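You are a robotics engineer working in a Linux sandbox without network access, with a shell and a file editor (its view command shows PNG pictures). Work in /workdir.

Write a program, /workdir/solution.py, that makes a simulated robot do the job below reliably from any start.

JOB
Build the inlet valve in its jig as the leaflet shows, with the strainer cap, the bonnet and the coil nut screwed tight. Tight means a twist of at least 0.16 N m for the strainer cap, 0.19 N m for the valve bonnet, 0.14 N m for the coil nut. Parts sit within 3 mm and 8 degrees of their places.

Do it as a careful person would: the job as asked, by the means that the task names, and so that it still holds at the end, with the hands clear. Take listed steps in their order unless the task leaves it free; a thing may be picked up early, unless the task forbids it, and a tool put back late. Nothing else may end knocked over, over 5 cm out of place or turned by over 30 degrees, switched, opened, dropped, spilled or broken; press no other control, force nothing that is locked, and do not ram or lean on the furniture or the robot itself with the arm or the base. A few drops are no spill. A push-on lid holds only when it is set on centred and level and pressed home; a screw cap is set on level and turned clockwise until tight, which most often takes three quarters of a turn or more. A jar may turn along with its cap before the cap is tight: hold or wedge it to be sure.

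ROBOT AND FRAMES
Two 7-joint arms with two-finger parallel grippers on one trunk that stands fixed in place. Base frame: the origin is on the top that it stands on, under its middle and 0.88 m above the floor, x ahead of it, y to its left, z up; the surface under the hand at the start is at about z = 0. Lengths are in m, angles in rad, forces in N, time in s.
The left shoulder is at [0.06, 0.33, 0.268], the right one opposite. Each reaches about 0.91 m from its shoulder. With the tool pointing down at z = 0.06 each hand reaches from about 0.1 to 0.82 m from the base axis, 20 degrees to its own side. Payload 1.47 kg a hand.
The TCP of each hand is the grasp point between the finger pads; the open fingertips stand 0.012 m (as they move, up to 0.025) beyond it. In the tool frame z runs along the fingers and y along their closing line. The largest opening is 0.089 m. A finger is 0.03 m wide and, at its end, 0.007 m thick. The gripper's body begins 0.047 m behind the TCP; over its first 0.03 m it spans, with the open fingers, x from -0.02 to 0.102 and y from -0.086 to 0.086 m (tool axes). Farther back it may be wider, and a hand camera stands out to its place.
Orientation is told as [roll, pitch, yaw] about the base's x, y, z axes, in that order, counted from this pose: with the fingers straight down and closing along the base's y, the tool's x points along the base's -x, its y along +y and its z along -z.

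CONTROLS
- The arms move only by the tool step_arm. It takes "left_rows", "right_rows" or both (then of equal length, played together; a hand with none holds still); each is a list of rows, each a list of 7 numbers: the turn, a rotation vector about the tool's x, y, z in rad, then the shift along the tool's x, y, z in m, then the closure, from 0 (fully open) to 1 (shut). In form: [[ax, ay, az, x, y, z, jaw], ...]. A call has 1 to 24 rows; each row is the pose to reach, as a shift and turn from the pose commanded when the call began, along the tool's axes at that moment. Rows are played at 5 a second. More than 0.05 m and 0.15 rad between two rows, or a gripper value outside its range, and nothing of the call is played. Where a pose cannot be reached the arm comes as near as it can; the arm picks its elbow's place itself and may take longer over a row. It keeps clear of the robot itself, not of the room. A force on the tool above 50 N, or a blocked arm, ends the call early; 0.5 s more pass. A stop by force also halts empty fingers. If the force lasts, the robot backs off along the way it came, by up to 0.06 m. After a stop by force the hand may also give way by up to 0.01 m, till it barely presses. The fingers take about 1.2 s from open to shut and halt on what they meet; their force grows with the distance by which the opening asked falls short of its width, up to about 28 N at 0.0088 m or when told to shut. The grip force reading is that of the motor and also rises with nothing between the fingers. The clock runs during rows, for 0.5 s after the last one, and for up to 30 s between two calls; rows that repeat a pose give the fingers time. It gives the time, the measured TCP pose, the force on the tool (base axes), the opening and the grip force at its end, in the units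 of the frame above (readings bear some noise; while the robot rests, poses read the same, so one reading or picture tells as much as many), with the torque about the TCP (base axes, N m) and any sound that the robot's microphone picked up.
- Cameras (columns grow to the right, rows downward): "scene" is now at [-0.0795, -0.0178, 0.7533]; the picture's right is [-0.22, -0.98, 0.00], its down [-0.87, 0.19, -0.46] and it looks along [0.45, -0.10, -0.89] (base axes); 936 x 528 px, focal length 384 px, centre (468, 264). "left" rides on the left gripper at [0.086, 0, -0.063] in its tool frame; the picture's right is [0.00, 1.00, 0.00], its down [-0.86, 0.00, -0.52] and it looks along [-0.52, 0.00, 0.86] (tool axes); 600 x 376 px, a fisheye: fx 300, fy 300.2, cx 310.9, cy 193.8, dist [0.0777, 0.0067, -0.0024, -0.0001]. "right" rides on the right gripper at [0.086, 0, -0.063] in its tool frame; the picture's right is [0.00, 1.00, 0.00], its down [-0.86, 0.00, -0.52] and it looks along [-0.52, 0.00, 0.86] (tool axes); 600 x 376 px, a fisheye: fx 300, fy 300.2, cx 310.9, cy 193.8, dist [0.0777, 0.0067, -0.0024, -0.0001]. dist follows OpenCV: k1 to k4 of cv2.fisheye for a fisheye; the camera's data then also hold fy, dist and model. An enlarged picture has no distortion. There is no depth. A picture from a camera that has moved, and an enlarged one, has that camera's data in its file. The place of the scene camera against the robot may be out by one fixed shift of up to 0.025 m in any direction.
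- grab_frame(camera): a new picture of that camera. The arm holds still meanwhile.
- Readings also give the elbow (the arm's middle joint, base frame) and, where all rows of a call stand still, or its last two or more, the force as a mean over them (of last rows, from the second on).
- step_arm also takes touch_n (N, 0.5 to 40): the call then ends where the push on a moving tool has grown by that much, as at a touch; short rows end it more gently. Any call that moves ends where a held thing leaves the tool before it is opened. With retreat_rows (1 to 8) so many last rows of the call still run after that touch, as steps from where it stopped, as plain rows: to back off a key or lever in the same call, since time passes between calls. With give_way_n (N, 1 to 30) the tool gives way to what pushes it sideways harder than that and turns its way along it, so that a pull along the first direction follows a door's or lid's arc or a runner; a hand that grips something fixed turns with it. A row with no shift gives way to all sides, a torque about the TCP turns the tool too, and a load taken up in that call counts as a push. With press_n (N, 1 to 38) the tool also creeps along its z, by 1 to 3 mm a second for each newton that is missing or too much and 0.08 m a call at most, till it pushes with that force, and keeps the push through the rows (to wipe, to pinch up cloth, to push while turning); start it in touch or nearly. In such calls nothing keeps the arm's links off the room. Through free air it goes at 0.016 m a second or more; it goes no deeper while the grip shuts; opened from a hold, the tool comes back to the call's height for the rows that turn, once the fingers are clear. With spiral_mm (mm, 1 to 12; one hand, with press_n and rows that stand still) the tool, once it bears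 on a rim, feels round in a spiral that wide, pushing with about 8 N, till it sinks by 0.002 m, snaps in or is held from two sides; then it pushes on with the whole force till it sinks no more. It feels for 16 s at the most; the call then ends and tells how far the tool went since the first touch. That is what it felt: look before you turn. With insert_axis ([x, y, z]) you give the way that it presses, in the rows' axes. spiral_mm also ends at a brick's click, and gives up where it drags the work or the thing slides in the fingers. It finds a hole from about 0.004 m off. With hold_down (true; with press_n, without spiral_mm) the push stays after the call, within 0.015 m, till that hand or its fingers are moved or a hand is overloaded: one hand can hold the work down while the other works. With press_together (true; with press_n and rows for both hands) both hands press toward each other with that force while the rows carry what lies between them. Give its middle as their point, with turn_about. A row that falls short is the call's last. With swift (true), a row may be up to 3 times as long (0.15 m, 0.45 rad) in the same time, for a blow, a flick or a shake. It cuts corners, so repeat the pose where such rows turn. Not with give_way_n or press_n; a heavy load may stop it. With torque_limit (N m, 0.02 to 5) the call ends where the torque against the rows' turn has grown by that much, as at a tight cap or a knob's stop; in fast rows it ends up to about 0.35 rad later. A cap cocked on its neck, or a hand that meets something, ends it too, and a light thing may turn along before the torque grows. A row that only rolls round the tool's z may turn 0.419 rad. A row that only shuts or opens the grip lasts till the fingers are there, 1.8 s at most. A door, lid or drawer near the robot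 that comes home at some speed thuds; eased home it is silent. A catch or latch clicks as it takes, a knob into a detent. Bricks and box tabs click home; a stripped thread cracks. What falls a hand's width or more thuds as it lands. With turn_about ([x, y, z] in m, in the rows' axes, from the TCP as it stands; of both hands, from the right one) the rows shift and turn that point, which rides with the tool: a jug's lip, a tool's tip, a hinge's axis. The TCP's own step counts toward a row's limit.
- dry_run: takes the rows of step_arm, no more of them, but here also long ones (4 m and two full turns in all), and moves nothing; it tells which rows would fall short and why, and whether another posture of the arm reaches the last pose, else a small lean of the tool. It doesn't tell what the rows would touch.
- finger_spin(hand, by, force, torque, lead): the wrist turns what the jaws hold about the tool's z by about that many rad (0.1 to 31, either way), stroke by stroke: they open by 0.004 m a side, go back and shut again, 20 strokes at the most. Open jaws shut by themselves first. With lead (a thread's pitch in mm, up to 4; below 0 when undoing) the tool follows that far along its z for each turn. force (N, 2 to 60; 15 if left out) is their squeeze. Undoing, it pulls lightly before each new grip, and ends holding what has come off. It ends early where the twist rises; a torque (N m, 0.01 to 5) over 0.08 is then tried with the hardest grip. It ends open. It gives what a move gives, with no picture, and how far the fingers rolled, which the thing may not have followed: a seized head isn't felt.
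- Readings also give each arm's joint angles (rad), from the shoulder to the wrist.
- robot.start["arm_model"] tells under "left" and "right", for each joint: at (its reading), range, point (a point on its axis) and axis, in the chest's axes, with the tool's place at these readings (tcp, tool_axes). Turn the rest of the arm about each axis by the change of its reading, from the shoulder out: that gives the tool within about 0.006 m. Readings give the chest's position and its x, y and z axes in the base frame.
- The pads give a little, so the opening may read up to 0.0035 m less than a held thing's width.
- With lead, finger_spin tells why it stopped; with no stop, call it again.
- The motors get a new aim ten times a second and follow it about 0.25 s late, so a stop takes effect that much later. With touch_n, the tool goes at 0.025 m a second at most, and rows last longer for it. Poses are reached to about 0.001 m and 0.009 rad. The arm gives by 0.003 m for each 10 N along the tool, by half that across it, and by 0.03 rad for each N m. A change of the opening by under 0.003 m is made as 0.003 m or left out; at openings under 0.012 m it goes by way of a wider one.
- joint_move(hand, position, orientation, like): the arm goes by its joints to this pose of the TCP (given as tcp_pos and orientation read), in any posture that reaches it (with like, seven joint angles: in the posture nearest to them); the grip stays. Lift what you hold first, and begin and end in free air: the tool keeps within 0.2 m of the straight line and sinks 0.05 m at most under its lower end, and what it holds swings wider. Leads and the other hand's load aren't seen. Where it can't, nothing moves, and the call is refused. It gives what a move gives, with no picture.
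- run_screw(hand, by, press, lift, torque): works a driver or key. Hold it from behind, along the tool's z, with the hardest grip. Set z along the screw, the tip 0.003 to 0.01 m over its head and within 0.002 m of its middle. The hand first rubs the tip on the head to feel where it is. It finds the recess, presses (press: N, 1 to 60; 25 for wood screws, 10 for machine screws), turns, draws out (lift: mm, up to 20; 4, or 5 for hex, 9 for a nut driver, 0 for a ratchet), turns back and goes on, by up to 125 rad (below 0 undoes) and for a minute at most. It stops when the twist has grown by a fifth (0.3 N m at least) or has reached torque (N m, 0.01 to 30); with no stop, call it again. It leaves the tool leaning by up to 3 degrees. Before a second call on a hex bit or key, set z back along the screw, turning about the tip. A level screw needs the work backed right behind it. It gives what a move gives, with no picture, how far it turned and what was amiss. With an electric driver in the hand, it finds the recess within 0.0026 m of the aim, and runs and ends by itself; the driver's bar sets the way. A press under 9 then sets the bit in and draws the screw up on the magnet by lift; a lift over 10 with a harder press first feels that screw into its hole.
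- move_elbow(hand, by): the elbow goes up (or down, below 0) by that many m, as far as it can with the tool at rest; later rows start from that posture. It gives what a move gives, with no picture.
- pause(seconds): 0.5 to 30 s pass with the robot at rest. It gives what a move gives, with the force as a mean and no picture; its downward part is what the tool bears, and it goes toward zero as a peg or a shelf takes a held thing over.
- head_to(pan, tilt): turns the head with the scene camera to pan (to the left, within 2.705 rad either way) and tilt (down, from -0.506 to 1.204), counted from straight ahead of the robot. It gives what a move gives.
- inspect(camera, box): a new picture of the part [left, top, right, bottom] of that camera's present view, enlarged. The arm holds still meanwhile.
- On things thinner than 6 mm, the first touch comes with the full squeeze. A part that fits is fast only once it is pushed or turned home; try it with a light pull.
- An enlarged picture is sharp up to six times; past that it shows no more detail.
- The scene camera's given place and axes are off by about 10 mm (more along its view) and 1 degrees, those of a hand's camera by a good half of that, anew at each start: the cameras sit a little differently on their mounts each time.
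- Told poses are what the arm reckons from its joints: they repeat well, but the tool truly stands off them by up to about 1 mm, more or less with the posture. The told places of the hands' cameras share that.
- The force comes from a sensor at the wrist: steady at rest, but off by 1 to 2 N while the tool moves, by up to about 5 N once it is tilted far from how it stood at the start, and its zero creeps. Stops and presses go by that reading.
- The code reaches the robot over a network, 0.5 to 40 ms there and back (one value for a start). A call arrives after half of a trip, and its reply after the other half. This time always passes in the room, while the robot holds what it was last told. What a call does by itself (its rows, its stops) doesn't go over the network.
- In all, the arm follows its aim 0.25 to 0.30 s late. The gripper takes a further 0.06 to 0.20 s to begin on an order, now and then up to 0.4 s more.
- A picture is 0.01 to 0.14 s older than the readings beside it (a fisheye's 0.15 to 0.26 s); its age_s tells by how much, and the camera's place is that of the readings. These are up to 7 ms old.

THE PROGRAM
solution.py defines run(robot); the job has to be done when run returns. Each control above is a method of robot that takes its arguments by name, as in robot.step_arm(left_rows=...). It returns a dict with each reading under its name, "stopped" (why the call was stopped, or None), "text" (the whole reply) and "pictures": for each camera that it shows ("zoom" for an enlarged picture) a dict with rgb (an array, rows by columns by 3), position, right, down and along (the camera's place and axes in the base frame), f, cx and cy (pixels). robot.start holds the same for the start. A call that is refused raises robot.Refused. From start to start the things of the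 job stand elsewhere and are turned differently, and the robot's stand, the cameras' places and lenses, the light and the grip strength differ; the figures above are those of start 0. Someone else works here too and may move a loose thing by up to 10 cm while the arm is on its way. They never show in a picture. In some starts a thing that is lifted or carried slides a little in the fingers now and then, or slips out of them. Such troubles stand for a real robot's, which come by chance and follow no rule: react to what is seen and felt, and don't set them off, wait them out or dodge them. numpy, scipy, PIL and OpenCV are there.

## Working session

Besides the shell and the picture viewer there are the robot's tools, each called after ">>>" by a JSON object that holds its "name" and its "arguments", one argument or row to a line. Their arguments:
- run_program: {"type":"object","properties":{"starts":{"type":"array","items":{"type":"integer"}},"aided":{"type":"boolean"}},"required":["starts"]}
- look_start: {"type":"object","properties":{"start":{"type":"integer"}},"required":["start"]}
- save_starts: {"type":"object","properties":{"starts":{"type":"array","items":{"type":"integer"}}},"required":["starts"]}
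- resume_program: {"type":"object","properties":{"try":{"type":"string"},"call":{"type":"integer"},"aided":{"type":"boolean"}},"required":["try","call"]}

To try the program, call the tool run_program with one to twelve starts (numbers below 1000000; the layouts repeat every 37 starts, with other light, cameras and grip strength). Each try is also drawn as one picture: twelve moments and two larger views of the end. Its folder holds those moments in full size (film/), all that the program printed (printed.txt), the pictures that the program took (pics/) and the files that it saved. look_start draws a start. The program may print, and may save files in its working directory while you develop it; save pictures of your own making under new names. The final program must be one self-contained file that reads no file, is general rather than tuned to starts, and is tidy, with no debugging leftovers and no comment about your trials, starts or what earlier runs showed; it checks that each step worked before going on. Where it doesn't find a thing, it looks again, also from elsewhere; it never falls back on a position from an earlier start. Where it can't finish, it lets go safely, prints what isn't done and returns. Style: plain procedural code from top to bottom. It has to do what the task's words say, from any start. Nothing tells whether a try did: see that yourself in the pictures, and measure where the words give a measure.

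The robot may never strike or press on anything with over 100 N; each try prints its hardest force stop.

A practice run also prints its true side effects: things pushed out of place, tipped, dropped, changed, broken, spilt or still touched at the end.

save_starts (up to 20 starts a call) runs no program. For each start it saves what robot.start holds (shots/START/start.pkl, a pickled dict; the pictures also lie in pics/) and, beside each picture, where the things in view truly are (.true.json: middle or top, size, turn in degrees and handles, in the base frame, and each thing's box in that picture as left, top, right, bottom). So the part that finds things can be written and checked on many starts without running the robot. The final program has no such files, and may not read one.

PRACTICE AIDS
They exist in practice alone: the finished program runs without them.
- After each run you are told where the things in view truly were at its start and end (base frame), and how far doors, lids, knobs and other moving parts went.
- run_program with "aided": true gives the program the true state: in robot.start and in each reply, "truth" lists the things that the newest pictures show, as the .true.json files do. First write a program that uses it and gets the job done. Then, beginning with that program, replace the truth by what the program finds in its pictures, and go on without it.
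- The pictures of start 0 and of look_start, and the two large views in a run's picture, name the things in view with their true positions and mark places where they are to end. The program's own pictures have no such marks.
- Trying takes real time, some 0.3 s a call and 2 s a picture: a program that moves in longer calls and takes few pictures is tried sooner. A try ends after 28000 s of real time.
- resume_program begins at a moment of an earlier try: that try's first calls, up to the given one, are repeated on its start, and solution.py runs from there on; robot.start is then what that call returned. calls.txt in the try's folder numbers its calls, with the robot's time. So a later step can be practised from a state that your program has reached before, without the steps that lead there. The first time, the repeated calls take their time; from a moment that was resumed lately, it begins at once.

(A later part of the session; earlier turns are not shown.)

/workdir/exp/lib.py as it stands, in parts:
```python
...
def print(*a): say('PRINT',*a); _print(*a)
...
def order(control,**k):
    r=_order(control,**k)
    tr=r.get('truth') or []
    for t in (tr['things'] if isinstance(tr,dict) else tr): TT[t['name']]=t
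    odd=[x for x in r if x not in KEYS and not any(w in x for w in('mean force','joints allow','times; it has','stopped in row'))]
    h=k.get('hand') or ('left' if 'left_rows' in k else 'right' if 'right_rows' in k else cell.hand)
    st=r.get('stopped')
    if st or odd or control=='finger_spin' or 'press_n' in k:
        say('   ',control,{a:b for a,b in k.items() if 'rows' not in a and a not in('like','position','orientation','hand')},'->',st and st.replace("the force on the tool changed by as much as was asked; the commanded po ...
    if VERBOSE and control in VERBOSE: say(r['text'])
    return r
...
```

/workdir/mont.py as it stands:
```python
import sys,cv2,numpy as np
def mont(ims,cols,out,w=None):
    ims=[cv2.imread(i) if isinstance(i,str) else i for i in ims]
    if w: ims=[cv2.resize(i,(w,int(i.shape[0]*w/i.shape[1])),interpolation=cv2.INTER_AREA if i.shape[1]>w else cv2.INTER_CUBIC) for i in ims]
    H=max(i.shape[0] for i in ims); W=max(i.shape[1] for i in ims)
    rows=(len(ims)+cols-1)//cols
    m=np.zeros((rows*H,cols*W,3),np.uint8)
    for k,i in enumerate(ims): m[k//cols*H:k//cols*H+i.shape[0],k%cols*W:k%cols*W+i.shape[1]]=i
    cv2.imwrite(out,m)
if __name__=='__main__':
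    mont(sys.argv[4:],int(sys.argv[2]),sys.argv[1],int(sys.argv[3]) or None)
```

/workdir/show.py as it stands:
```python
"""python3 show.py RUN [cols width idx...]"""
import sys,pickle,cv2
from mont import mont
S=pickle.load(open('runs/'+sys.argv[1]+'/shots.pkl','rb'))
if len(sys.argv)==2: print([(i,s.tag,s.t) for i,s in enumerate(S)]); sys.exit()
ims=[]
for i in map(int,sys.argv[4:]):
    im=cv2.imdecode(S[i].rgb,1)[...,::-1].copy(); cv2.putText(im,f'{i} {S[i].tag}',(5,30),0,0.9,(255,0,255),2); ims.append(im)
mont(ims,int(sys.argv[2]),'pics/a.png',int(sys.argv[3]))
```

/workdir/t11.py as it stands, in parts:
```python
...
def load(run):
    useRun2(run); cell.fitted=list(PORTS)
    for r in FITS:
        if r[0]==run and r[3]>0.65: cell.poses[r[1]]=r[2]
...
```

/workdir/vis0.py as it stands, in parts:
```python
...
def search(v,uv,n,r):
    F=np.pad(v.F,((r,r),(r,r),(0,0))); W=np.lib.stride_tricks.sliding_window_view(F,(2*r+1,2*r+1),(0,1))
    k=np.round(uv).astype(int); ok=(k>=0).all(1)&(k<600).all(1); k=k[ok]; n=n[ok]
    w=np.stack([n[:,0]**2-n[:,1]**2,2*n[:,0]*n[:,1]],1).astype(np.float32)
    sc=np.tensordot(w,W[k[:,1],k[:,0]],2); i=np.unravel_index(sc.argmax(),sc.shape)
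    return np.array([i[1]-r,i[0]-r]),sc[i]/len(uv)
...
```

>>> {"name": "run_program", "arguments": {
  "starts": [1110,1111,1113,1114,1116,1118,1119,1121],
  "aided": true
}}

```text
start 1110: the program ran to its end; ended at 1265 s after 553 calls; force stops 0; side effects: none; picture: runs/028_start1110/film.png
truly, at the start (base frame, m): mesh strainer middle [0.171, 0.058, 0.03], turned -110.0 degrees; valve diaphragm middle [0.197, -0.247, 0.022], turned 102.0 degrees; valve plunger middle [0.464, -0.255, 0.006], turned -86.0 degrees; plunger spring middle [0.174, -0.007, 0.02], turned 120.0 degrees; solenoid coil middle [0.294, -0.266, 0.03], turned -44.0 degrees; strainer cap middle [0.183, -0.143, 0.024], turned 159.0 degrees; valve bonnet middle [0.394, -0.005, 0.029], turned 140.0 degrees; coil nut middle [0.353, -0.359, 0.019], turned -169.0 degrees; power switch middle [0.314, -0.445, 0.246], turned to 0.0 degrees (shut 0.0, open 70.0); humidity dial middle [0.315, -0.485, 0.348], turned to 0.0 degrees (shut 0.0, open 270.0); blower switch middle [0.314, -0.525, 0.246], turned to 0.0 degrees (shut 0.0, open 70.0); valve leaflet middle [0.624, -0.166, 0.133], turned -78.0 degrees; water valve lever middle [0.206, -0.475, 0.065], turned to 0.0 degrees (shut 0.0, open 90.0); inlet valve body middle [0.265, -0.119, 0.03], turned -90.0 degrees; valve kit board middle [0.3, -0.12, 0.015], turned -90.0 degrees; water panel carton middle [0.323, 0.338, 0.082], turned -90.0 degrees
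truly, at the end (base frame, m): mesh strainer middle [0.265, -0.081, 0.04], turned -87.0 degrees; valve diaphragm middle [0.265, -0.148, 0.046], turned -78.0 degrees; valve plunger middle [0.265, -0.148, 0.061], turned 124.0 degrees; plunger spring middle [0.265, -0.149, 0.082], turned 119.0 degrees; solenoid coil middle [0.269, -0.148, 0.08], turned -90.0 degrees; strainer cap middle [0.265, -0.08, 0.052], turned 180.0 degrees; valve bonnet middle [0.265, -0.148, 0.076], turned -82.0 degrees; coil nut middle [0.265, -0.148, 0.106], turned 167.0 degrees; water panel carton middle [0.323, 0.338, 0.082], turned -90.0 degrees; humidity dial middle [0.315, -0.485, 0.348], turned to 0.0 degrees (shut 0.0, open 270.0); new pad frame middle [0.392, 0.421, 0.029], turned -92.0 degrees; power switch middle [0.314, -0.445, 0.246], turned to 0.0 degrees (shut 0.0, open 70.0); blower switch middle [0.314, -0.525, 0.246], turned to 0.0 degrees (shut 0.0, open 70.0)
truly, parts that move: power switch turns from 0 (shut) to 70 (open) degrees: 0 at the start, 0 to 0 on the way, 0 at the end; humidity dial turns from 0 (shut) to 270 (open) degrees: 0 at the start, 0 to 0 on the way, 0 at the end; blower switch turns from 0 (shut) to 70 (open) degrees: 0 at the start, 0 to 0 on the way, 0 at the end; water valve lever turns from 0 (shut) to 90 (open) degrees: 0 at the start, 0 to 0 on the way, 0 at the end
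real 1224 cpu 116 MB 504

start 1111: the program ran to its end; ended at 1193 s after 487 calls; force stops 0; side effects: none; picture: runs/028_start1111/film.png
truly, at the start (base frame, m): mesh strainer middle [0.351, 0.009, 0.03], turned 7.0 degrees; valve diaphragm middle [0.291, -0.276, 0.022], turned 14.0 degrees; valve plunger middle [0.311, 0.007, 0.033], turned 136.0 degrees; plunger spring middle [0.367, -0.043, 0.02], turned 66.0 degrees; solenoid coil middle [0.36, -0.345, 0.03], turned 47.0 degrees; strainer cap middle [0.241, 0.02, 0.024], turned -152.0 degrees; valve bonnet middle [0.445, -0.275, 0.023], turned -35.0 degrees; coil nut middle [0.281, -0.336, 0.019], turned -30.0 degrees; humidity dial middle [0.315, -0.485, 0.348], turned to 0.0 degrees (shut 0.0, open 270.0); power switch middle [0.314, -0.445, 0.246], turned to 0.0 degrees (shut 0.0, open 70.0); blower switch middle [0.314, -0.525, 0.246], turned to 0.0 degrees (shut 0.0, open 70.0); valve leaflet middle [0.617, -0.076, 0.133], turned -94.0 degrees; valve kit board middle [0.3, -0.12, 0.015], turned -90.0 degrees; inlet valve body middle [0.265, -0.119, 0.03], turned -90.0 degrees; water valve lever middle [0.206, -0.475, 0.065], turned to 0.0 degrees (shut 0.0, open 90.0); water panel carton middle [0.323, 0.338, 0.082], turned -90.0 degrees
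truly, at the end (base frame, m): mesh strainer middle [0.265, -0.08, 0.04], turned 6.0 degrees; valve diaphragm middle [0.265, -0.148, 0.046], turned 45.0 degrees; valve plunger middle [0.265, -0.148, 0.061], turned 132.0 degrees; plunger spring middle [0.265, -0.149, 0.082], turned 65.0 degrees; solenoid coil middle [0.269, -0.148, 0.08], turned -91.0 degrees; strainer cap middle [0.265, -0.08, 0.052], turned -175.0 degrees; valve bonnet middle [0.265, -0.148, 0.076], turned 75.0 degrees; coil nut middle [0.265, -0.148, 0.106], turned 102.0 degrees; humidity dial middle [0.315, -0.485, 0.348], turned to 0.0 degrees (shut 0.0, open 270.0); water panel carton middle [0.323, 0.338, 0.082], turned -90.0 degrees; power switch middle [0.314, -0.445, 0.246], turned to 0.0 degrees (shut 0.0, open 70.0); new pad frame middle [0.392, 0.421, 0.029], turned -92.0 degrees; blower switch middle [0.314, -0.525, 0.246], turned to 0.0 degrees (shut 0.0, open 70.0)
truly, parts that move: humidity dial turns from 0 (shut) to 270 (open) degrees: 0 at the start, 0 to 0 on the way, 0 at the end; power switch turns from 0 (shut) to 70 (open) degrees: 0 at the start, 0 to 0 on the way, 0 at the end; blower switch turns from 0 (shut) to 70 (open) degrees: 0 at the start, 0 to 0 on the way, 0 at the end; water valve lever turns from 0 (shut) to 90 (open) degrees: 0 at the start, 0 to 0 on the way, 0 at the end
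valve plunger: the valve plunger didn't come up with the hand
real 1196 cpu 118 MB 505

start 1113: the program ran to its end; ended at 1361 s after 581 calls; force stops 0; side effects: none; picture: runs/028_start1113/film.png
truly, at the start (base frame, m): mesh strainer middle [0.386, 0.001, 0.03], turned 30.0 degrees; valve diaphragm middle [0.196, -0.194, 0.022], turned -115.0 degrees; valve plunger middle [0.241, 0.015, 0.033], turned 0.0 degrees; plunger spring middle [0.283, 0.038, 0.02], turned -53.0 degrees; solenoid coil middle [0.292, -0.287, 0.03], turned 178.0 degrees; strainer cap middle [0.334, 0.118, 0.024], turned -106.0 degrees; valve bonnet middle [0.401, -0.188, 0.029], turned -20.0 degrees; coil nut middle [0.149, -0.113, 0.01], turned 77.0 degrees; power switch middle [0.314, -0.445, 0.246], turned to 0.0 degrees (shut 0.0, open 70.0); humidity dial middle [0.315, -0.485, 0.348], turned to 0.0 degrees (shut 0.0, open 270.0); blower switch middle [0.314, -0.525, 0.246], turned to 0.0 degrees (shut 0.0, open 70.0); valve leaflet middle [0.59, -0.097, 0.133], turned -84.0 degrees; inlet valve body middle [0.265, -0.119, 0.03], turned -90.0 degrees; valve kit board middle [0.3, -0.12, 0.015], turned -90.0 degrees; water panel carton middle [0.323, 0.338, 0.082], turned -90.0 degrees; water valve lever middle [0.206, -0.475, 0.065], turned to 0.0 degrees (shut 0.0, open 90.0)
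truly, at the end (base frame, m): mesh strainer middle [0.265, -0.08, 0.04], turned 30.0 degrees; valve diaphragm middle [0.265, -0.148, 0.046], turned -67.0 degrees; valve plunger middle [0.265, -0.148, 0.061], turned -23.0 degrees; plunger spring middle [0.265, -0.148, 0.082], turned -79.0 degrees; solenoid coil middle [0.269, -0.149, 0.08], turned -93.0 degrees; strainer cap middle [0.265, -0.08, 0.052], turned -106.0 degrees; valve bonnet middle [0.265, -0.148, 0.076], turned 55.0 degrees; coil nut middle [0.265, -0.148, 0.106], turned 110.0 degrees; water panel carton middle [0.323, 0.338, 0.082], turned -90.0 degrees; humidity dial middle [0.315, -0.485, 0.348], turned to 0.0 degrees (shut 0.0, open 270.0); new pad frame middle [0.392, 0.421, 0.029], turned -92.0 degrees; power switch middle [0.314, -0.445, 0.246], turned to 0.0 degrees (shut 0.0, open 70.0); blower switch middle [0.314, -0.525, 0.246], turned to 0.0 degrees (shut 0.0, open 70.0)
truly, parts that move: power switch turns from 0 (shut) to 70 (open) degrees: 0 at the start, 0 to 0 on the way, 0 at the end; humidity dial turns from 0 (shut) to 270 (open) degrees: 0 at the start, 0 to 0 on the way, 0 at the end; blower switch turns from 0 (shut) to 70 (open) degrees: 0 at the start, 0 to 0 on the way, 0 at the end; water valve lever turns from 0 (shut) to 90 (open) degrees: 0 at the start, 0 to 0 on the way, 0 at the end
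valve diaphragm: the valve diaphragm doesn't go down into its seat
plunger spring: the plunger spring isn't where it was
valve bonnet: the valve bonnet didn't come up with the hand
real 1343 cpu 130 MB 506

start 1114: the program ran to its end; ended at 1404 s after 613 calls; force stops 0; side effects: none; picture: runs/028_start1114/film.png
truly, at the start (base frame, m): mesh strainer middle [0.203, -0.103, 0.03], turned 96.0 degrees; valve diaphragm middle [0.114, -0.167, 0.012], turned -175.0 degrees; valve plunger middle [0.286, 0.04, 0.033], turned -141.0 degrees; plunger spring middle [0.236, 0.018, 0.02], turned -52.0 degrees; solenoid coil middle [0.4, -0.205, 0.03], turned 156.0 degrees; strainer cap middle [0.196, -0.212, 0.024], turned 121.0 degrees; valve bonnet middle [0.096, -0.062, 0.017], turned 132.0 degrees; coil nut middle [0.202, -0.357, 0.019], turned 122.0 degrees; humidity dial middle [0.315, -0.485, 0.348], turned to 0.0 degrees (shut 0.0, open 270.0); power switch middle [0.314, -0.445, 0.246], turned to 0.0 degrees (shut 0.0, open 70.0); blower switch middle [0.314, -0.525, 0.246], turned to 0.0 degrees (shut 0.0, open 70.0); inlet valve body middle [0.265, -0.119, 0.03], turned -90.0 degrees; valve kit board middle [0.3, -0.12, 0.015], turned -90.0 degrees; valve leaflet middle [0.621, -0.133, 0.133], turned -103.0 degrees; water valve lever middle [0.206, -0.475, 0.065], turned to 0.0 degrees (shut 0.0, open 90.0); water panel carton middle [0.323, 0.338, 0.082], turned -90.0 degrees
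truly, at the end (base frame, m): mesh strainer middle [0.265, -0.08, 0.04], turned 117.0 degrees; valve diaphragm middle [0.264, -0.148, 0.046], turned -55.0 degrees; valve plunger middle [0.264, -0.148, 0.061], turned -142.0 degrees; plunger spring middle [0.264, -0.149, 0.082], turned -76.0 degrees; solenoid coil middle [0.269, -0.148, 0.08], turned -92.0 degrees; strainer cap middle [0.265, -0.08, 0.052], turned 143.0 degrees; valve bonnet middle [0.265, -0.148, 0.076], turned 136.0 degrees; coil nut middle [0.265, -0.148, 0.106], turned 75.0 degrees; water panel carton middle [0.323, 0.338, 0.082], turned -90.0 degrees; humidity dial middle [0.315, -0.485, 0.348], turned to 0.0 degrees (shut 0.0, open 270.0); new pad frame middle [0.392, 0.421, 0.029], turned -92.0 degrees; power switch middle [0.314, -0.445, 0.246], turned to 0.0 degrees (shut 0.0, open 70.0); blower switch middle [0.314, -0.525, 0.246], turned to 0.0 degrees (shut 0.0, open 70.0)
truly, parts that move: humidity dial turns from 0 (shut) to 270 (open) degrees: 0 at the start, 0 to 0 on the way, 0 at the end; power switch turns from 0 (shut) to 70 (open) degrees: 0 at the start, 0 to 0 on the way, 0 at the end; blower switch turns from 0 (shut) to 70 (open) degrees: 0 at the start, 0 to 0 on the way, 0 at the end; water valve lever turns from 0 (shut) to 90 (open) degrees: 0 at the start, 0 to 0 on the way, 0 at the end
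valve diaphragm: the valve diaphragm doesn't stay upright
real 1367 cpu 154 MB 504

start 1116: the program ran to its end; ended at 875 s after 452 calls; force stops 0; side effects: none; picture: runs/028_start1116/film.png
truly, at the start (base frame, m): mesh strainer middle [0.395, -0.007, 0.03], turned 51.0 degrees; valve diaphragm middle [0.433, -0.303, 0.022], turned -58.0 degrees; valve plunger middle [0.213, -0.023, 0.033], turned -100.0 degrees; plunger spring middle [0.451, -0.258, 0.008], turned -104.0 degrees; solenoid coil middle [0.165, -0.192, 0.03], turned -55.0 degrees; strainer cap middle [0.24, 0.116, 0.024], turned 92.0 degrees; valve bonnet middle [0.2, -0.305, 0.029], turned -64.0 degrees; coil nut middle [0.385, -0.166, 0.019], turned 110.0 degrees; power switch middle [0.314, -0.445, 0.246], turned to 0.0 degrees (shut 0.0, open 70.0); humidity dial middle [0.315, -0.485, 0.348], turned to 0.0 degrees (shut 0.0, open 270.0); blower switch middle [0.314, -0.525, 0.246], turned to 0.0 degrees (shut 0.0, open 70.0); valve leaflet middle [0.632, -0.153, 0.133], turned -100.0 degrees; water valve lever middle [0.206, -0.475, 0.065], turned to 0.0 degrees (shut 0.0, open 90.0); inlet valve body middle [0.265, -0.119, 0.03], turned -90.0 degrees; valve kit board middle [0.3, -0.12, 0.015], turned -90.0 degrees
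truly, at the end (base frame, m): mesh strainer middle [0.265, -0.081, 0.04], turned 50.0 degrees; valve diaphragm middle [0.264, -0.148, 0.046], turned 64.0 degrees; valve plunger middle [0.264, -0.148, 0.061], turned -123.0 degrees; plunger spring middle [0.264, -0.148, 0.082], turned -105.0 degrees; solenoid coil middle [0.165, -0.192, 0.03], turned -55.0 degrees; strainer cap middle [0.264, -0.08, 0.052], turned 70.0 degrees; valve bonnet middle [0.198, -0.306, 0.029], turned -82.0 degrees; coil nut middle [0.385, -0.166, 0.019], turned 110.0 degrees; water panel carton middle [0.323, 0.338, 0.082], turned -90.0 degrees; humidity dial middle [0.315, -0.485, 0.348], turned to 0.0 degrees (shut 0.0, open 270.0); new pad frame middle [0.392, 0.421, 0.029], turned -92.0 degrees; power switch middle [0.314, -0.445, 0.246], turned to 0.0 degrees (shut 0.0, open 70.0); blower switch middle [0.314, -0.525, 0.246], turned to 0.0 degrees (shut 0.0, open 70.0)
truly, parts that move: power switch turns from 0 (shut) to 70 (open) degrees: 0 at the start, 0 to 0 on the way, 0 at the end; humidity dial turns from 0 (shut) to 270 (open) degrees: 0 at the start, 0 to 0 on the way, 0 at the end; blower switch turns from 0 (shut) to 70 (open) degrees: 0 at the start, 0 to 0 on the way, 0 at the end; water valve lever turns from 0 (shut) to 90 (open) degrees: 0 at the start, 0 to 0 on the way, 0 at the end
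valve bonnet: there is no room to stand the valve bonnet up
valve bonnet: there is no room to stand the valve bonnet up
valve bonnet: there is no room to stand the valve bonnet up
valve bonnet: there is no room to stand the valve bonnet up
valve bonnet: there is no room to stand the valve bonnet up
valve bonnet: there is no room to stand the valve bonnet up
Stopped: the valve bonnet doesn't go in. Not fitted: valve bonnet, solenoid coil, coil nut.
real 833 cpu 128 MB 414

start 1118: the program ran to its end; ended at 1397 s after 604 calls; force stops 0; side effects: none; picture: runs/028_start1118/film.png
truly, at the start (base frame, m): mesh strainer middle [0.424, 0.06, 0.03], turned 155.0 degrees; valve diaphragm middle [0.219, -0.262, 0.022], turned -41.0 degrees; valve plunger middle [0.402, 0.024, 0.033], turned 157.0 degrees; plunger spring middle [0.319, -0.226, 0.02], turned -123.0 degrees; solenoid coil middle [0.455, -0.187, 0.025], turned 74.0 degrees; strainer cap middle [0.41, -0.253, 0.024], turned 158.0 degrees; valve bonnet middle [0.165, -0.08, 0.029], turned -94.0 degrees; coil nut middle [0.42, -0.345, 0.019], turned -163.0 degrees; power switch middle [0.314, -0.445, 0.246], turned to 0.0 degrees (shut 0.0, open 70.0); humidity dial middle [0.315, -0.485, 0.348], turned to 0.0 degrees (shut 0.0, open 270.0); blower switch middle [0.314, -0.525, 0.246], turned to 0.0 degrees (shut 0.0, open 70.0); valve leaflet middle [0.618, -0.165, 0.133], turned -87.0 degrees; inlet valve body middle [0.265, -0.119, 0.03], turned -90.0 degrees; valve kit board middle [0.3, -0.12, 0.015], turned -90.0 degrees; water panel carton middle [0.323, 0.338, 0.082], turned -90.0 degrees; water valve lever middle [0.206, -0.475, 0.065], turned to 0.0 degrees (shut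 0.0, open 90.0)
truly, at the end (base frame, m): mesh strainer middle [0.265, -0.08, 0.04], turned 155.0 degrees; valve diaphragm middle [0.265, -0.149, 0.046], turned -18.0 degrees; valve plunger middle [0.265, -0.149, 0.061], turned 133.0 degrees; plunger spring middle [0.265, -0.149, 0.082], turned -125.0 degrees; solenoid coil middle [0.269, -0.148, 0.08], turned -88.0 degrees; strainer cap middle [0.265, -0.08, 0.052], turned -158.0 degrees; valve bonnet middle [0.265, -0.148, 0.076], turned 68.0 degrees; coil nut middle [0.265, -0.148, 0.106], turned -158.0 degrees; water panel carton middle [0.323, 0.338, 0.082], turned -90.0 degrees; humidity dial middle [0.315, -0.485, 0.348], turned to 0.0 degrees (shut 0.0, open 270.0); new pad frame middle [0.392, 0.421, 0.029], turned -92.0 degrees; power switch middle [0.314, -0.445, 0.246], turned to 0.0 degrees (shut 0.0, open 70.0); blower switch middle [0.314, -0.525, 0.246], turned to 0.0 degrees (shut 0.0, open 70.0)
truly, parts that move: power switch turns from 0 (shut) to 70 (open) degrees: 0 at the start, 0 to 0 on the way, 0 at the end; humidity dial turns from 0 (shut) to 270 (open) degrees: 0 at the start, 0 to 0 on the way, 0 at the end; blower switch turns from 0 (shut) to 70 (open) degrees: 0 at the start, 0 to 0 on the way, 0 at the end; water valve lever turns from 0 (shut) to 90 (open) degrees: 0 at the start, 0 to 0 on the way, 0 at the end
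solenoid coil: stopped (right hand): the held thing left the tool; the commanded pose is now the measured one
coil nut: the fingers didn't shut on the coil nut
real 1416 cpu 180 MB 505

start 1119: the program ran to its end; ended at 1140 s after 472 calls; force stops 0; side effects: none; picture: runs/028_start1119/film.png
truly, at the start (base frame, m): mesh strainer middle [0.312, 0.019, 0.03], turned -151.0 degrees; valve diaphragm middle [0.417, -0.008, 0.022], turned -66.0 degrees; valve plunger middle [0.215, -0.211, 0.033], turned 13.0 degrees; plunger spring middle [0.339, -0.25, 0.02], turned 66.0 degrees; solenoid coil middle [0.181, -0.082, 0.03], turned 137.0 degrees; strainer cap middle [0.346, -0.028, 0.024], turned 170.0 degrees; valve bonnet middle [0.453, -0.27, 0.024], turned 17.0 degrees; coil nut middle [0.186, -0.355, 0.019], turned 136.0 degrees; humidity dial middle [0.315, -0.485, 0.348], turned to 0.0 degrees (shut 0.0, open 270.0); blower switch middle [0.314, -0.525, 0.246], turned to 0.0 degrees (shut 0.0, open 70.0); humidifier door middle [0.268, -0.789, 0.297], turned to 0.1 degrees (shut 0.0, open 112.0); power switch middle [0.314, -0.445, 0.246], turned to 0.0 degrees (shut 0.0, open 70.0); scaly water panel middle [0.338, -0.79, 0.274], turned -90.0 degrees; old distribution tray middle [0.338, -0.79, 0.444], turned -90.0 degrees; valve leaflet middle [0.622, -0.151, 0.133], turned -98.0 degrees; old pad frame middle [0.338, -0.79, 0.269], turned -90.0 degrees
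truly, at the end (base frame, m): mesh strainer middle [0.266, -0.081, 0.04], turned -151.0 degrees; valve diaphragm middle [0.265, -0.149, 0.046], turned -66.0 degrees; valve plunger middle [0.265, -0.149, 0.061], turned 13.0 degrees; plunger spring middle [0.264, -0.148, 0.082], turned 65.0 degrees; solenoid coil middle [0.269, -0.148, 0.08], turned -90.0 degrees; strainer cap middle [0.265, -0.08, 0.052], turned 170.0 degrees; valve bonnet middle [0.265, -0.148, 0.076], turned 103.0 degrees; coil nut middle [0.265, -0.148, 0.106], turned 135.0 degrees; water panel carton middle [0.323, 0.338, 0.082], turned -90.0 degrees; humidity dial middle [0.315, -0.485, 0.348], turned to 0.0 degrees (shut 0.0, open 270.0); new pad frame middle [0.392, 0.421, 0.029], turned -92.0 degrees; power switch middle [0.314, -0.445, 0.246], turned to 0.0 degrees (shut 0.0, open 70.0); blower switch middle [0.314, -0.525, 0.246], turned to 0.0 degrees (shut 0.0, open 70.0)
truly, parts that move: humidity dial turns from 0 (shut) to 270 (open) degrees: 0 at the start, 0 to 0 on the way, 0 at the end; blower switch turns from 0 (shut) to 70 (open) degrees: 0 at the start, 0 to 0 on the way, 0 at the end; humidifier door turns from 0 (shut) to 112 (open) degrees: 0.1 at the start, 0.1 to 0.1 on the way, 0.1 at the end; power switch turns from 0 (shut) to 70 (open) degrees: 0 at the start, 0 to 0 on the way, 0 at the end; water valve lever turns from 0 (shut) to 90 (open) degrees: 0 at the start, 0 to 0 on the way, 0 at the end
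real 1152 cpu 112 MB 499

start 1121: the program ran to its end; ended at 1158 s after 484 calls; force stops 0; side effects: none; picture: runs/028_start1121/film.png
truly, at the start (base frame, m): mesh strainer middle [0.413, -0.132, 0.03], turned 98.0 degrees; valve diaphragm middle [0.422, 0.095, 0.022], turned 106.0 degrees; valve plunger middle [0.448, -0.053, 0.021], turned 99.0 degrees; plunger spring middle [0.3, -0.221, 0.02], turned -108.0 degrees; solenoid coil middle [0.362, -0.112, 0.03], turned -109.0 degrees; strainer cap middle [0.396, -0.198, 0.024], turned -27.0 degrees; valve bonnet middle [0.179, -0.053, 0.029], turned -174.0 degrees; coil nut middle [0.351, -0.009, 0.019], turned 64.0 degrees; power switch middle [0.314, -0.445, 0.246], turned to 0.0 degrees (shut 0.0, open 70.0); humidity dial middle [0.315, -0.485, 0.348], turned to 0.0 degrees (shut 0.0, open 270.0); blower switch middle [0.314, -0.525, 0.246], turned to 0.0 degrees (shut 0.0, open 70.0); water valve lever middle [0.206, -0.475, 0.065], turned to 0.0 degrees (shut 0.0, open 90.0); inlet valve body middle [0.265, -0.119, 0.03], turned -90.0 degrees; valve kit board middle [0.3, -0.12, 0.015], turned -90.0 degrees; valve leaflet middle [0.591, -0.049, 0.133], turned -85.0 degrees; water panel carton middle [0.323, 0.338, 0.082], turned -90.0 degrees
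truly, at the end (base frame, m): mesh strainer middle [0.265, -0.081, 0.04], turned 120.0 degrees; valve diaphragm middle [0.265, -0.148, 0.046], turned 152.0 degrees; valve plunger middle [0.265, -0.148, 0.061], turned 99.0 degrees; plunger spring middle [0.265, -0.148, 0.082], turned -63.0 degrees; solenoid coil middle [0.268, -0.148, 0.08], turned -90.0 degrees; strainer cap middle [0.265, -0.08, 0.052], turned 17.0 degrees; valve bonnet middle [0.265, -0.148, 0.076], turned -60.0 degrees; coil nut middle [0.265, -0.148, 0.106], turned -143.0 degrees; water panel carton middle [0.323, 0.338, 0.082], turned -90.0 degrees; humidity dial middle [0.315, -0.485, 0.348], turned to 0.0 degrees (shut 0.0, open 270.0); new pad frame middle [0.392, 0.421, 0.029], turned -92.0 degrees; power switch middle [0.314, -0.445, 0.246], turned to 0.0 degrees (shut 0.0, open 70.0); blower switch middle [0.314, -0.525, 0.246], turned to 0.0 degrees (shut 0.0, open 70.0)
truly, parts that move: power switch turns from 0 (shut) to 70 (open) degrees: 0 at the start, 0 to 0 on the way, 0 at the end; humidity dial turns from 0 (shut) to 270 (open) degrees: 0 at the start, 0 to 0 on the way, 0 at the end; blower switch turns from 0 (shut) to 70 (open) degrees: 0 at the start, 0 to 0 on the way, 0 at the end; water valve lever turns from 0 (shut) to 90 (open) degrees: 0 at the start, 0 to 0 on the way, 0 at the end
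plunger spring: the fingers didn't shut on the plunger spring
real 1188 cpu 113 MB 513
```

```bash
cd /workdir && cat > rep.py <<'E'
"""python3 rep.py RUNPREFIX [seat|spin|hand|trouble N M]"""
import sys,glob,re
pre,what=sys.argv[1:3]
for f in sorted(glob.glob(f'runs/{pre}*/log.txt')):
    L=open(f).read().split('\n'); tag=f.split('/')[1][9:]
    if what=='seat':
        print(tag,*[re.sub(r'\s+',' ',re.search(r'd \[(.*?)\] tilt (\S+) yaw (\S+) score (\S+)',l).expand(r'[\1] \2 \4|')) for l in L if 'seated?' in l])
    if what=='spin':
        print(tag,*[ (('T' if 'rose to' in l else 'x' if '-> None' not in l else '.')+re.search(r"rolled': (\S+?)[,}]",l).group(1)) for l in L if 'finger_spin' in l])
    if what=='low':
        print(tag,*[l.split()[-1] for l in L if 'lowered' in l])
    if what=='hand':
        print(tag,*[l[9:].replace('in hand','').strip()+'|' for l in L if 'in hand' in l and (float(l.split('score')[1].split()[1])-float(l.split('score')[1].split()[0])>0.06)])
    if what=='trouble':
        a,b=map(int,sys.argv[3:5]); last=-9
        for i,l in enumerate(L):
            if 'PRINT' in l and 'real' not in l:
                if i-last>b: print('--',tag)
                for k in range(max(i-a,last+b+1),min(i+b+1,len(L))): print(re.sub(r' +',' ',L[k]).replace('; the commanded pose is now the measured one','')[:210])
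                last=i
E
python3 rep.py 028 seat; python3 rep.py 028 spin; python3 rep.py 028 low; python3 rep.py 028 hand
```

```text
1110 [-0.1 -1. -0.8] 0.4 0.98| [-0.4 0.6 -0.5] 0.3 1.00| [ 0.4 -0.4 -0.6] 0.7 0.94| [ 0. 0.2 -0.9] 0.1 0.92| [-0.1 -0.3 0. ] 0.9 0.86| [-0. -0.7 -0.4] 0.4 0.93| [ 0.6 0.4 -0.2] 0.2 1.01| [ 0.1 0.4 -0.9] 0.6 1.05|
1111 [0.2 0.6 0.1] 1.0 0.95| [-0.1 -0.5 0.3] 0.4 0.88| [ 0. -0.1 -0.2] 0.3 0.95| [ 0.1 -0.2 0. ] 0.3 0.93| [0.3 0. 0.2] 0.9 0.83| [ 0.3 -0.2 -0.3] 0.2 0.92| [-0. -0.3 0.2] 0.5 1.01| [-1.2 0.5 -0.1] 0.3 1.08|
1113 [0.5 0.1 0.1] 1.1 0.99| [ 0. -0.5 0.2] 0.2 0.93| [0.2 0.1 0.7] 0.1 0.95| [-0. 0.5 0.7] 0.3 0.89| [-0.4 -0.3 -0.1] 0.6 0.86| [ 0. -0.7 0.5] 0.2 0.91| [ 0.2 -0.2 0.8] 0.3 1.02| [0. 0.1 0.7] 0.0 0.95|
1114 [ 0. -0.9 1.4] 0.7 0.95| [0.3 0. 1. ] 0.1 0.96| [-0. -0.4 1.5] 0.3 0.93| [-0.5 -0.2 1.2] 0.2 0.94| [-0.1 -0.2 0.3] 0.4 0.87| [-0.4 0.4 1. ] 0.3 0.89| [-0.5 -0.4 1.2] 0.4 1.01| [ 0. -0.4 1. ] 0.2 1.07|
1116 [ 0.3 -0.6 -0.1] 0.8 1.00| [ 0.3 -0.5 0.4] 0.2 0.93| [-2.2 0.2 0.4] 0.4 0.96| [0.6 0. 0.2] 0.1 0.92| [ 0.2 -0.4 -0.4] 0.4 0.87|
1118 [0.1 0.2 0.4] 1.6 0.95| [-0.5 -0. 0.5] 0.0 1.03| [ 0.4 -0.3 -0.2] 0.3 0.99| [-0.2 -0.4 -0.2] 0.3 0.91| [ 0.1 -0.3 -0.4] 1.1 0.88| [-0.8 0.6 -0.4] 0.4 0.93| [0.6 0.3 0.2] 0.4 1.02| [-0.7 0.6 -0. ] 1.0 0.97|
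1119 [ 0.2 0.1 -0.7] 1.2 0.98| [ 0.7 -0.5 -0.6] 0.3 0.94| [-0.2 -0. -0.6] 0.3 0.99| [-0.8 0.4 0.5] 1.9 0.76| [ 0.1 0.5 -0.1] 1.0 0.79| [ 0.4 -0.1 -0.8] 0.1 0.92| [ 0.1 0.1 -0.7] 0.4 0.96| [ 0.6 0.3 -0.6] 0.2 1.02|
1121 [ 0.2 -0.3 0.4] 0.8 1.00| [ 0.5 -0.4 0.4] 0.3 0.90| [-0. 0.9 0.4] 0.2 0.99| [0.1 0.1 0.1] 0.2 0.94| [ 0.4 0.3 -0.3] 0.3 0.90| [ 0.2 0.3 -0.3] 0.1 0.91| [-0.4 -0.1 0.2] 0.3 1.04| [-0.2 0.3 0.2] 0.3 1.12|
1110 .14.992 T10.158 .14.992 T9.704 .14.992 .14.992 T7.557
1111 .14.992 T9.896 .14.992 T10.263 .14.992 .14.992 T11.606
1113 .14.992 T9.809 .14.992 T10.018 .14.992 .14.992 T7.645
1114 .14.992 T10.053 .14.992 T10.088 .14.992 .14.992 T7.383
1116 .14.992 T9.931
1118 .14.992 T9.233 .14.992 T11.729 .14.992 .14.992 T7.418
1119 .14.992 T10.088 .14.992 T10.193 .14.992 .14.992 T7.732
1121 .14.992 T10.367 .14.992 T9.931 .14.992 .14.992 T11.397
1110 -0.8 5.3 -0.2 -0.5 0.2 0.1 -0.9 -0.9 -0.3 5.3 -0.8 -0.2 6.6
1111 0.2 6.4 -0.0 -0.1 0.1 -0.8 2.3 8.3 0.1 0.2 11.0
1113 0.7 7.1 2.1 1.7 1.2 0.7 -0.4 -0.4 0.8 6.2 0.7 0.1 7.9
1114 0.7 7.1 -1.0 -0.0 -0.1 -0.2 1.0 0.6 1.2 -0.7 6.8 0.6 0.3 9.1
1116 -0.2 6.2 -0.2 8.7 -0.2 0.1 0.3
1118 0.3 6.2 1.3 -0.1 0.1 5.1 0.4 5.4 -0.3 0.8 -0.2 7.5
1119 -0.8 5.4 -0.5 -0.7 -0.2 -0.3 3.2 5.1 -0.6 -0.1 6.9
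1121 -0.2 6.2 0.5 -0.1 -0.3 0.2 0.9 5.7 -0.6 10.8
1110
1111 dx 1.5 dz 0.7 swing 3.9 score 0.45 0.53|
1113 dx -0.6 dz -0.1 swing -8.9 score 0.72 0.82| dx -1.3 dz 3.5 swing -4.4 score 0.52 0.79 SLID| dx 1.1 dz 0.5 swing 2.6 score 0.45 0.54|
1114 dx 0.8 dz -0.3 swing -0.5 score 0.63 0.80 SLID| dx -2.1 dz 2.0 swing 3.3 score 0.68 0.76|
1116 dx -1.8 dz 1.6 swing 2.4 score 0.78 0.85|
1118 dx -2.6 dz 4.5 swing 2.7 score 0.56 0.65| dx 0.9 dz 0.9 swing -2.5 score 0.90 1.01|
1119 dx 1.3 dz 2.0 swing 6.0 score 0.47 0.56|
1121
```

```bash
cd /workdir && for s in 1111 1113 1118 1121; do python3 rep.py 028_start$s trouble 3 3; done; grep -E "diaphragm|release|set_down" runs/028_start1114/log.txt | cut -c1-150 | head -34
```

```text
-- 1111
[ 461.2] pick right valve plunger pitch 0 w 13.0 cost 0.03
[ 466.4] sight valve plunger True moved [ 0.3229 -0.4566 -0. ] truth [311. 7. 33.] tilt 0
[ 475.6] step_arm {} -> stopped in row 8 (right hand): the held thing left the tool xyz [310.8 7.5 132.3] F [0.1, -0.3, 0.9] T [0.05, 0.01, -0.01] w 0.0
[ 475.6] PRINT valve plunger: the valve plunger didn't come up with the hand
[ 488.2] measure valve plunger (311.5,6.8,33.0) tilt 0.0 az -90 truth [312. 7. 33.] tilt 0
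[ 488.2] pick right valve plunger pitch 0 w 13.0 cost 0.01
[ 493.0] sight valve plunger True moved [-0.1175 0.3645 -0. ] truth [312. 7. 33.] tilt 0
-- 1113
[ 461.6] step_arm {'touch_n': 3} -> stopped in row 8 (left hand): TOUCH xyz [ 264.9 -148.2 75.8] F [0.5, -0.3, -0.2] T [0.0, 0.07, -0.01] w 14.0
[ 461.6] lowered, above goal by 2.1
[ 470.4] step_arm {'press_n': 8, 'spiral_mm': 3} -> stopped in row 3 (left hand): it sank and bears again, or is held from two sides {'the left tool went since the first touch': [-0.0004, 0.0032, 0.0003]} xyz [
[ 470.4] PRINT valve diaphragm: the valve diaphragm doesn't go down into its seat
[ 472.6] in hand dx 0.6 dz 2.4 swing 9.8 score 0.51 0.53 
[ 472.6] set_down (265.2,-145.2,122.6) tilt 1.1 az 120
[ 475.4] in hand dx 4.4 dz -3.0 swing 5.2 score 0.50 0.52 
-- 1113
[ 579.1] ===== plunger spring
[ 579.1] pick left plunger spring pitch 0 w 12.0 cost 0.03
[ 584.5] sight plunger spring False moved [0. 0. 0.] truth [344. -12. 20.] tilt 0
[ 584.5] PRINT plunger spring: the plunger spring isn't where it was
[ 589.1] measure plunger spring ('NOT at', array([0.2827, 0.0381, 0.02 ])) 
[ 589.1] survey 0
[ 620.9] measure plunger spring (343.9,-11.8,20.0) tilt 0.0 az -90 truth [344. -12. 20.] tilt 0
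-- 1113
[ 758.2] pick left valve bonnet pitch 65 w 18.0 cost 1.20
[ 775.5] sight valve bonnet True moved [ 0.2709 0.2498 -0. ] truth [ 399. -240. 29.] tilt 113
[ 785.4] step_arm {} -> stopped in row 8 (left hand): the held thing left the tool xyz [ 417. -176.6 115.7] F [1.0, -0.5, 0.0] T [0.02, 0.05, -0.16] w 0.0
[ 785.4] PRINT valve bonnet: the valve bonnet didn't come up with the hand
[ 807.7] measure valve bonnet (414.8,-189.1,29.1) tilt 113.0 az 70 truth [ 415. -190. 29.] tilt 113
[ 807.7] pick left valve bonnet pitch -40 w 18.0 cost 1.38
[ 821.2] sight valve bonnet True moved [ 0.2382 -0.3579 0. ] truth [ 415. -190. 29.] tilt 113
-- 1118
[ 892.4] picked w 40.9 grip 27.4 held [ 4.2255 0. 11.7662] F [0.0, 0.8, -2.0]
[ 892.4] set_down (404.6,-200.3,30.0) tilt 0.0 az -22
[ 895.7] joint_move {} -> stopped (right hand): the held thing left the tool xyz [ 439.5 -194.7 116.3] F [0.0, 0.4, -0.5] T [-0.04, 0.01, 0.01] w 7.6
[ 895.7] PRINT solenoid coil: stopped (right hand): the held thing left the tool
[ 905.1] measure solenoid coil ('NOT at', array([ 0.4404, -0.1907, 0.03 ])) 
[ 905.1] survey 0
[ 956.8] measure solenoid coil (486.4,-253.4,21.0) tilt 90.0 az -2 truth [ 486. -257. 19.] tilt 90
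-- 1118
[1132.7] ===== coil nut
[1132.7] pick left coil nut pitch 15 w 28.0 cost 0.88
[1150.8] sight coil nut True moved [-1.127 -1.6865 0. ] truth [ 420. -345. 19.] tilt 0
[1157.8] PRINT coil nut: the fingers didn't shut on the coil nut
[1164.7] measure coil nut ('NOT at', array([ 0.4188, -0.3464, 0.019 ])) 
[1164.7] survey 0
[1197.1] measure coil nut (379.8,-275.8,19.0) tilt 0.0 az -90 truth [ 380. -275. 19.] tilt 0
-- 1121
[ 497.0] ===== plunger spring
[ 497.0] pick right plunger spring pitch 0 w 12.0 cost 0.20
[ 503.0] sight plunger spring True moved [-0.1558 0.1687 -0. ] truth [ 300. -221. 20.] tilt 0
[ 509.9] PRINT plunger spring: the fingers didn't shut on the plunger spring
[ 516.6] measure plunger spring ('NOT at', array([ 0.2998, -0.2212, 0.02 ])) 
[ 516.6] survey 0
[ 560.0] measure plunger spring (316.2,-270.6,20.0) tilt 0.0 az -90 truth [ 316. -270. 20.] tilt 0
[ 140.5] measure valve diaphragm (114.1,-166.3,12.2) tilt 113.0 az 101 truth [ 114. -167.   12.] tilt 113
[ 316.1]   release pitch 0 (265.0,-80.3,39.8) tilt 0.1 az -60
[ 476.1] ===== valve diaphragm
[ 492.6] measure valve diaphragm (114.1,-166.4,12.2) tilt 113.0 az 101 truth [ 114. -167.   12.] tilt 113
[ 492.6] pick right valve diaphragm pitch -15 w 32.0 cost 2.44
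[ 517.7]   sight valve diaphragm True moved [-0.1589  0.3435 -0.    ] truth [ 114. -167.   12.] tilt 113
[ 526.9] set_down (369.9,0.3,24.2) tilt 113.0 az 45
[ 541.9]   release pitch -15 (369.7,-0.4,23.3) tilt 113.2 az 45
[ 555.8] measure valve diaphragm (370.8,-0.3,24.2) tilt 113.0 az 45 truth [370.   0.  24.] tilt 113
[ 555.8] pick left valve diaphragm pitch -15 w 18.4 cost 4.46
[ 584.0]   sight valve diaphragm True moved [-1.4201 -0.1545  0.    ] truth [370.   0.  24.] tilt 113
[ 594.3] set_down (404.9,0.2,27.1) tilt 23.2 az -135
[ 607.6]   release pitch -2 (405.0,0.4,26.6) tilt 100.1 az -135
[ 623.1] measure valve diaphragm (403.4,-2.3,24.2) tilt 113.0 az -135 truth [403.  -2.  24.] tilt 112
[ 623.1] pick left valve diaphragm pitch -15 w 18.4 cost 4.33
[ 645.9]   sight valve diaphragm True moved [-0.038  -0.3172 -0.    ] truth [403.  -2.  24.] tilt 112
[ 654.9] set_down (404.9,0.2,27.1) tilt 23.2 az -135
[ 665.4]   release pitch -2 (405.0,0.0,26.6) tilt 100.1 az -135
[ 680.0] measure valve diaphragm (403.1,-1.7,24.2) tilt 113.0 az -137 truth [403.  -2.  24.] tilt 113
[ 680.0] pick left valve diaphragm pitch -15 w 18.4 cost 4.37
[ 701.9]   sight valve diaphragm True moved [ 0.4912 -0.0603  0.    ] truth [403.  -2.  24.] tilt 113
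[ 711.1] set_down (404.9,0.2,27.1) tilt 23.2 az -135
[ 724.6]   release pitch 75 (405.1,0.6,26.8) tilt 23.2 az -136
[ 744.1] measure valve diaphragm (408.7,3.6,22.0) tilt 0.0 az -90 truth [409.   4.  22.] tilt 0
[ 744.1] PRINT valve diaphragm: the valve diaphragm doesn't stay upright
[ 755.5] measure valve diaphragm (408.7,3.9,22.0) tilt 0.0 az -90 truth [409.   4.  22.] tilt 0
[ 755.5] pick left valve diaphragm pitch 0 w 18.4 cost 0.01
[ 760.0]   sight valve diaphragm True moved [ 0.2723 -0.0479  0.    ] truth [409.   4.  22.] tilt 0
[ 782.3]   release pitch -0 (264.8,-149.0,46.1) tilt 0.2 az 67
[ 812.9]   sight valve diaphragm True moved [0.1122 0.3772 0.    ] truth [ 265. -149.   46.] tilt 0
[ 821.7]   release pitch 0 (264.4,-148.8,60.7) tilt 0.1 az -135
[ 863.8]   release pitch -0 (264.1,-149.5,82.3) tilt 0.2 az 146
[ 912.0] set_down (300.0,40.3,50.3) tilt 7.0 az 180
[ 927.3]   release pitch -51 (300.2,39.9,49.5) tilt 7.1 az 176
```

```bash
cd /workdir && for s in 1113 1116; do awk '/===== valve diaphragm/,/===== valve plunger/' runs/028_start$s/log.txt | sed 's/  */ /g' | cut -c1-330 | grep -v "touch_n" | head -22; done; python3 - <<'E'
import pickle
for s in (1113,1116):
    S=pickle.load(open(f'runs/028_start{s}/shots.pkl','rb')); print([(i,x.tag[0],x.t) for i,x in enumerate(S) if 'diaph' in x.tag])
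E
```

```text
[ 429.5] ===== valve diaphragm
[ 429.5] pick left valve diaphragm pitch 0 w 18.4 cost 0.27
[ 440.4] sight valve diaphragm True moved [ 0.3272 -0.6124 0. ] truth [ 196. -194. 22.] tilt 0
[ 449.9] picked w 13.6 grip 27.6 held [ 0.332 0. 28.4001] F [0.6, -0.1, -0.5]
[ 452.5] sight large port True moved [ 0.2232 -0.2801 0. ] 
[ 453.8] in hand dx -2.3 dz 4.6 swing 6.6 score 0.50 0.48 
[ 461.6] lowered, above goal by 2.1
[ 470.4] step_arm {'press_n': 8, 'spiral_mm': 3} -> stopped in row 3 (left hand): it sank and bears again, or is held from two sides; the commanded pose is now the measured one {'the left tool went since the first touch': [-0.0004, 0.0032, 0.0003]} xyz [ 264.3 -144.9 76.1] F [1.0, -1.1, 0.8] T [0.01, 0.1, 0.0] w 14.4
[ 470.4] PRINT valve diaphragm: the valve diaphragm doesn't go down into its seat
[ 472.6] in hand dx 0.6 dz 2.4 swing 9.8 score 0.51 0.53 
[ 472.6] set_down (265.2,-145.2,122.6) tilt 1.1 az 120
[ 475.4] in hand dx 4.4 dz -3.0 swing 5.2 score 0.50 0.52 
[ 483.2] lowered, above goal by 1.7
[ 483.2] release pitch 0 (335.4,-120.1,23.7) tilt 0.2 az 112
[ 501.3] measure valve diaphragm (335.4,-120.2,22.0) tilt 0.0 az -90 truth [ 335. -120. 22.] tilt 0
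[ 501.3] pick left valve diaphragm pitch 0 w 18.4 cost 0.01
[ 505.9] sight valve diaphragm True moved [-0.0742 0.2075 0. ] truth [ 335. -120. 22.] tilt 0
[ 515.3] picked w 13.6 grip 27.5 held [-0.3865 0. 28.6992] F [0.8, -0.1, -0.5]
[ 517.4] sight large port True moved [0.0311 0.8849 0. ] 
[ 518.7] in hand dx 0.0 dz 1.9 swing 9.3 score 0.51 0.53 
[ 526.5] lowered, above goal by 1.2
[ 526.5] release pitch 0 (265.3,-147.4,46.5) tilt 0.0 az -90
[ 469.8] ===== valve diaphragm
[ 469.8] pick right valve diaphragm pitch -15 w 18.4 cost 0.62
[ 478.4] sight valve diaphragm True moved [ 0.3543 -0.2985 0. ] truth [ 433. -303. 22.] tilt 0
[ 487.9] picked w 14.1 grip 28.1 held [12.46 0. 23.1629] F [0.8, -1.2, -0.3]
[ 487.9] set_down (370.3,-240.1,22.0) tilt 0.0 az -90
[ 491.8] in hand dx 3.2 dz 4.0 swing 29.3 score 0.44 0.49 
[ 499.8] lowered, above goal by -0.2
[ 499.8] release pitch -15 (370.4,-240.0,21.8) tilt 0.1 az 180
[ 514.3] measure valve diaphragm (369.8,-240.0,22.0) tilt 0.0 az -90 truth [ 370. -240. 22.] tilt 0
[ 514.3] pick right valve diaphragm pitch 0 w 18.4 cost 0.01
[ 518.8] sight valve diaphragm True moved [-0.1994 0.0535 0. ] truth [ 370. -240. 22.] tilt 0
[ 528.2] picked w 13.7 grip 28.5 held [-0.4114 0. 29.6008] F [0.7, -0.7, -0.3]
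[ 530.6] sight large port True moved [ 0.6999 -0.3845 0. ] 
[ 531.9] in hand dx 3.3 dz -2.4 swing 6.6 score 0.46 0.48 
[ 537.4] lowered, above goal by 8.7
[ 549.0] step_arm {'press_n': 8, 'spiral_mm': 3} -> stopped in row 3 (right hand): it sank and bears again, or is held from two sides; the commanded pose is now the measured one {'the right tool went since the first touch': [-0.0037, -0.0004, -0.0009]} xyz [ 262.7 -148.5 74.7] F [1.2, -0.9, 0.4] T [0.18, 0.1, 0.02] w 13.7
[ 549.0] release pitch 2 (263.2,-148.5,45.1) tilt 1.8 az -168
[ 563.0] seated? d [-2.2 0.2 0.4] tilt 0.4 yaw 0.0 score 0.96 truth [ 263. -148. 46.] tilt 0 64.0
[ 563.0] ===== valve plunger
[(23, 'm', 120.0), (24, 'm', 125.0), (25, 'm', 128.2), (56, 'p', 440.4), (57, 'i', 452.5), (58, 'i', 453.8), (59, 'i', 472.6), (60, 's', 475.4), (61, 'm', 490.1), (62, 'm', 493.9), (63, 'm', 501.3), (64, 'p', 505.9), (65, 'i', 517.4), (66, 'i', 518.7), (67, 'c', 533.1), (68, 'c', 536.8), (69, 'c', 540.4)]
[(23, 'm', 120.5), (24, 'm', 126.6), (25, 'm', 134.3), (58, 'p', 478.4), (59, 's', 491.8), (60, 'm', 506.6), (61, 'm', 510.3), (62, 'm', 514.3), (63, 'p', 518.8), (64, 'i', 530.6), (65, 'i', 531.9), (66, 'c', 555.8), (67, 'c', 559.4), (68, 'c', 563.0)]
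```

```bash
cd /workdir && python3 show.py 028_start1113 4 340 57 58 59 66 && cp pics/a.png pics/b.png && python3 show.py 028_start1116 4 340 64 65 66 67 && python3 -c "
import cv2,numpy as np
cv2.imwrite('pics/a.png',np.vstack([cv2.imread('pics/b.png'),cv2.imread('pics/a.png')]))"
```

```text
(no output)
```

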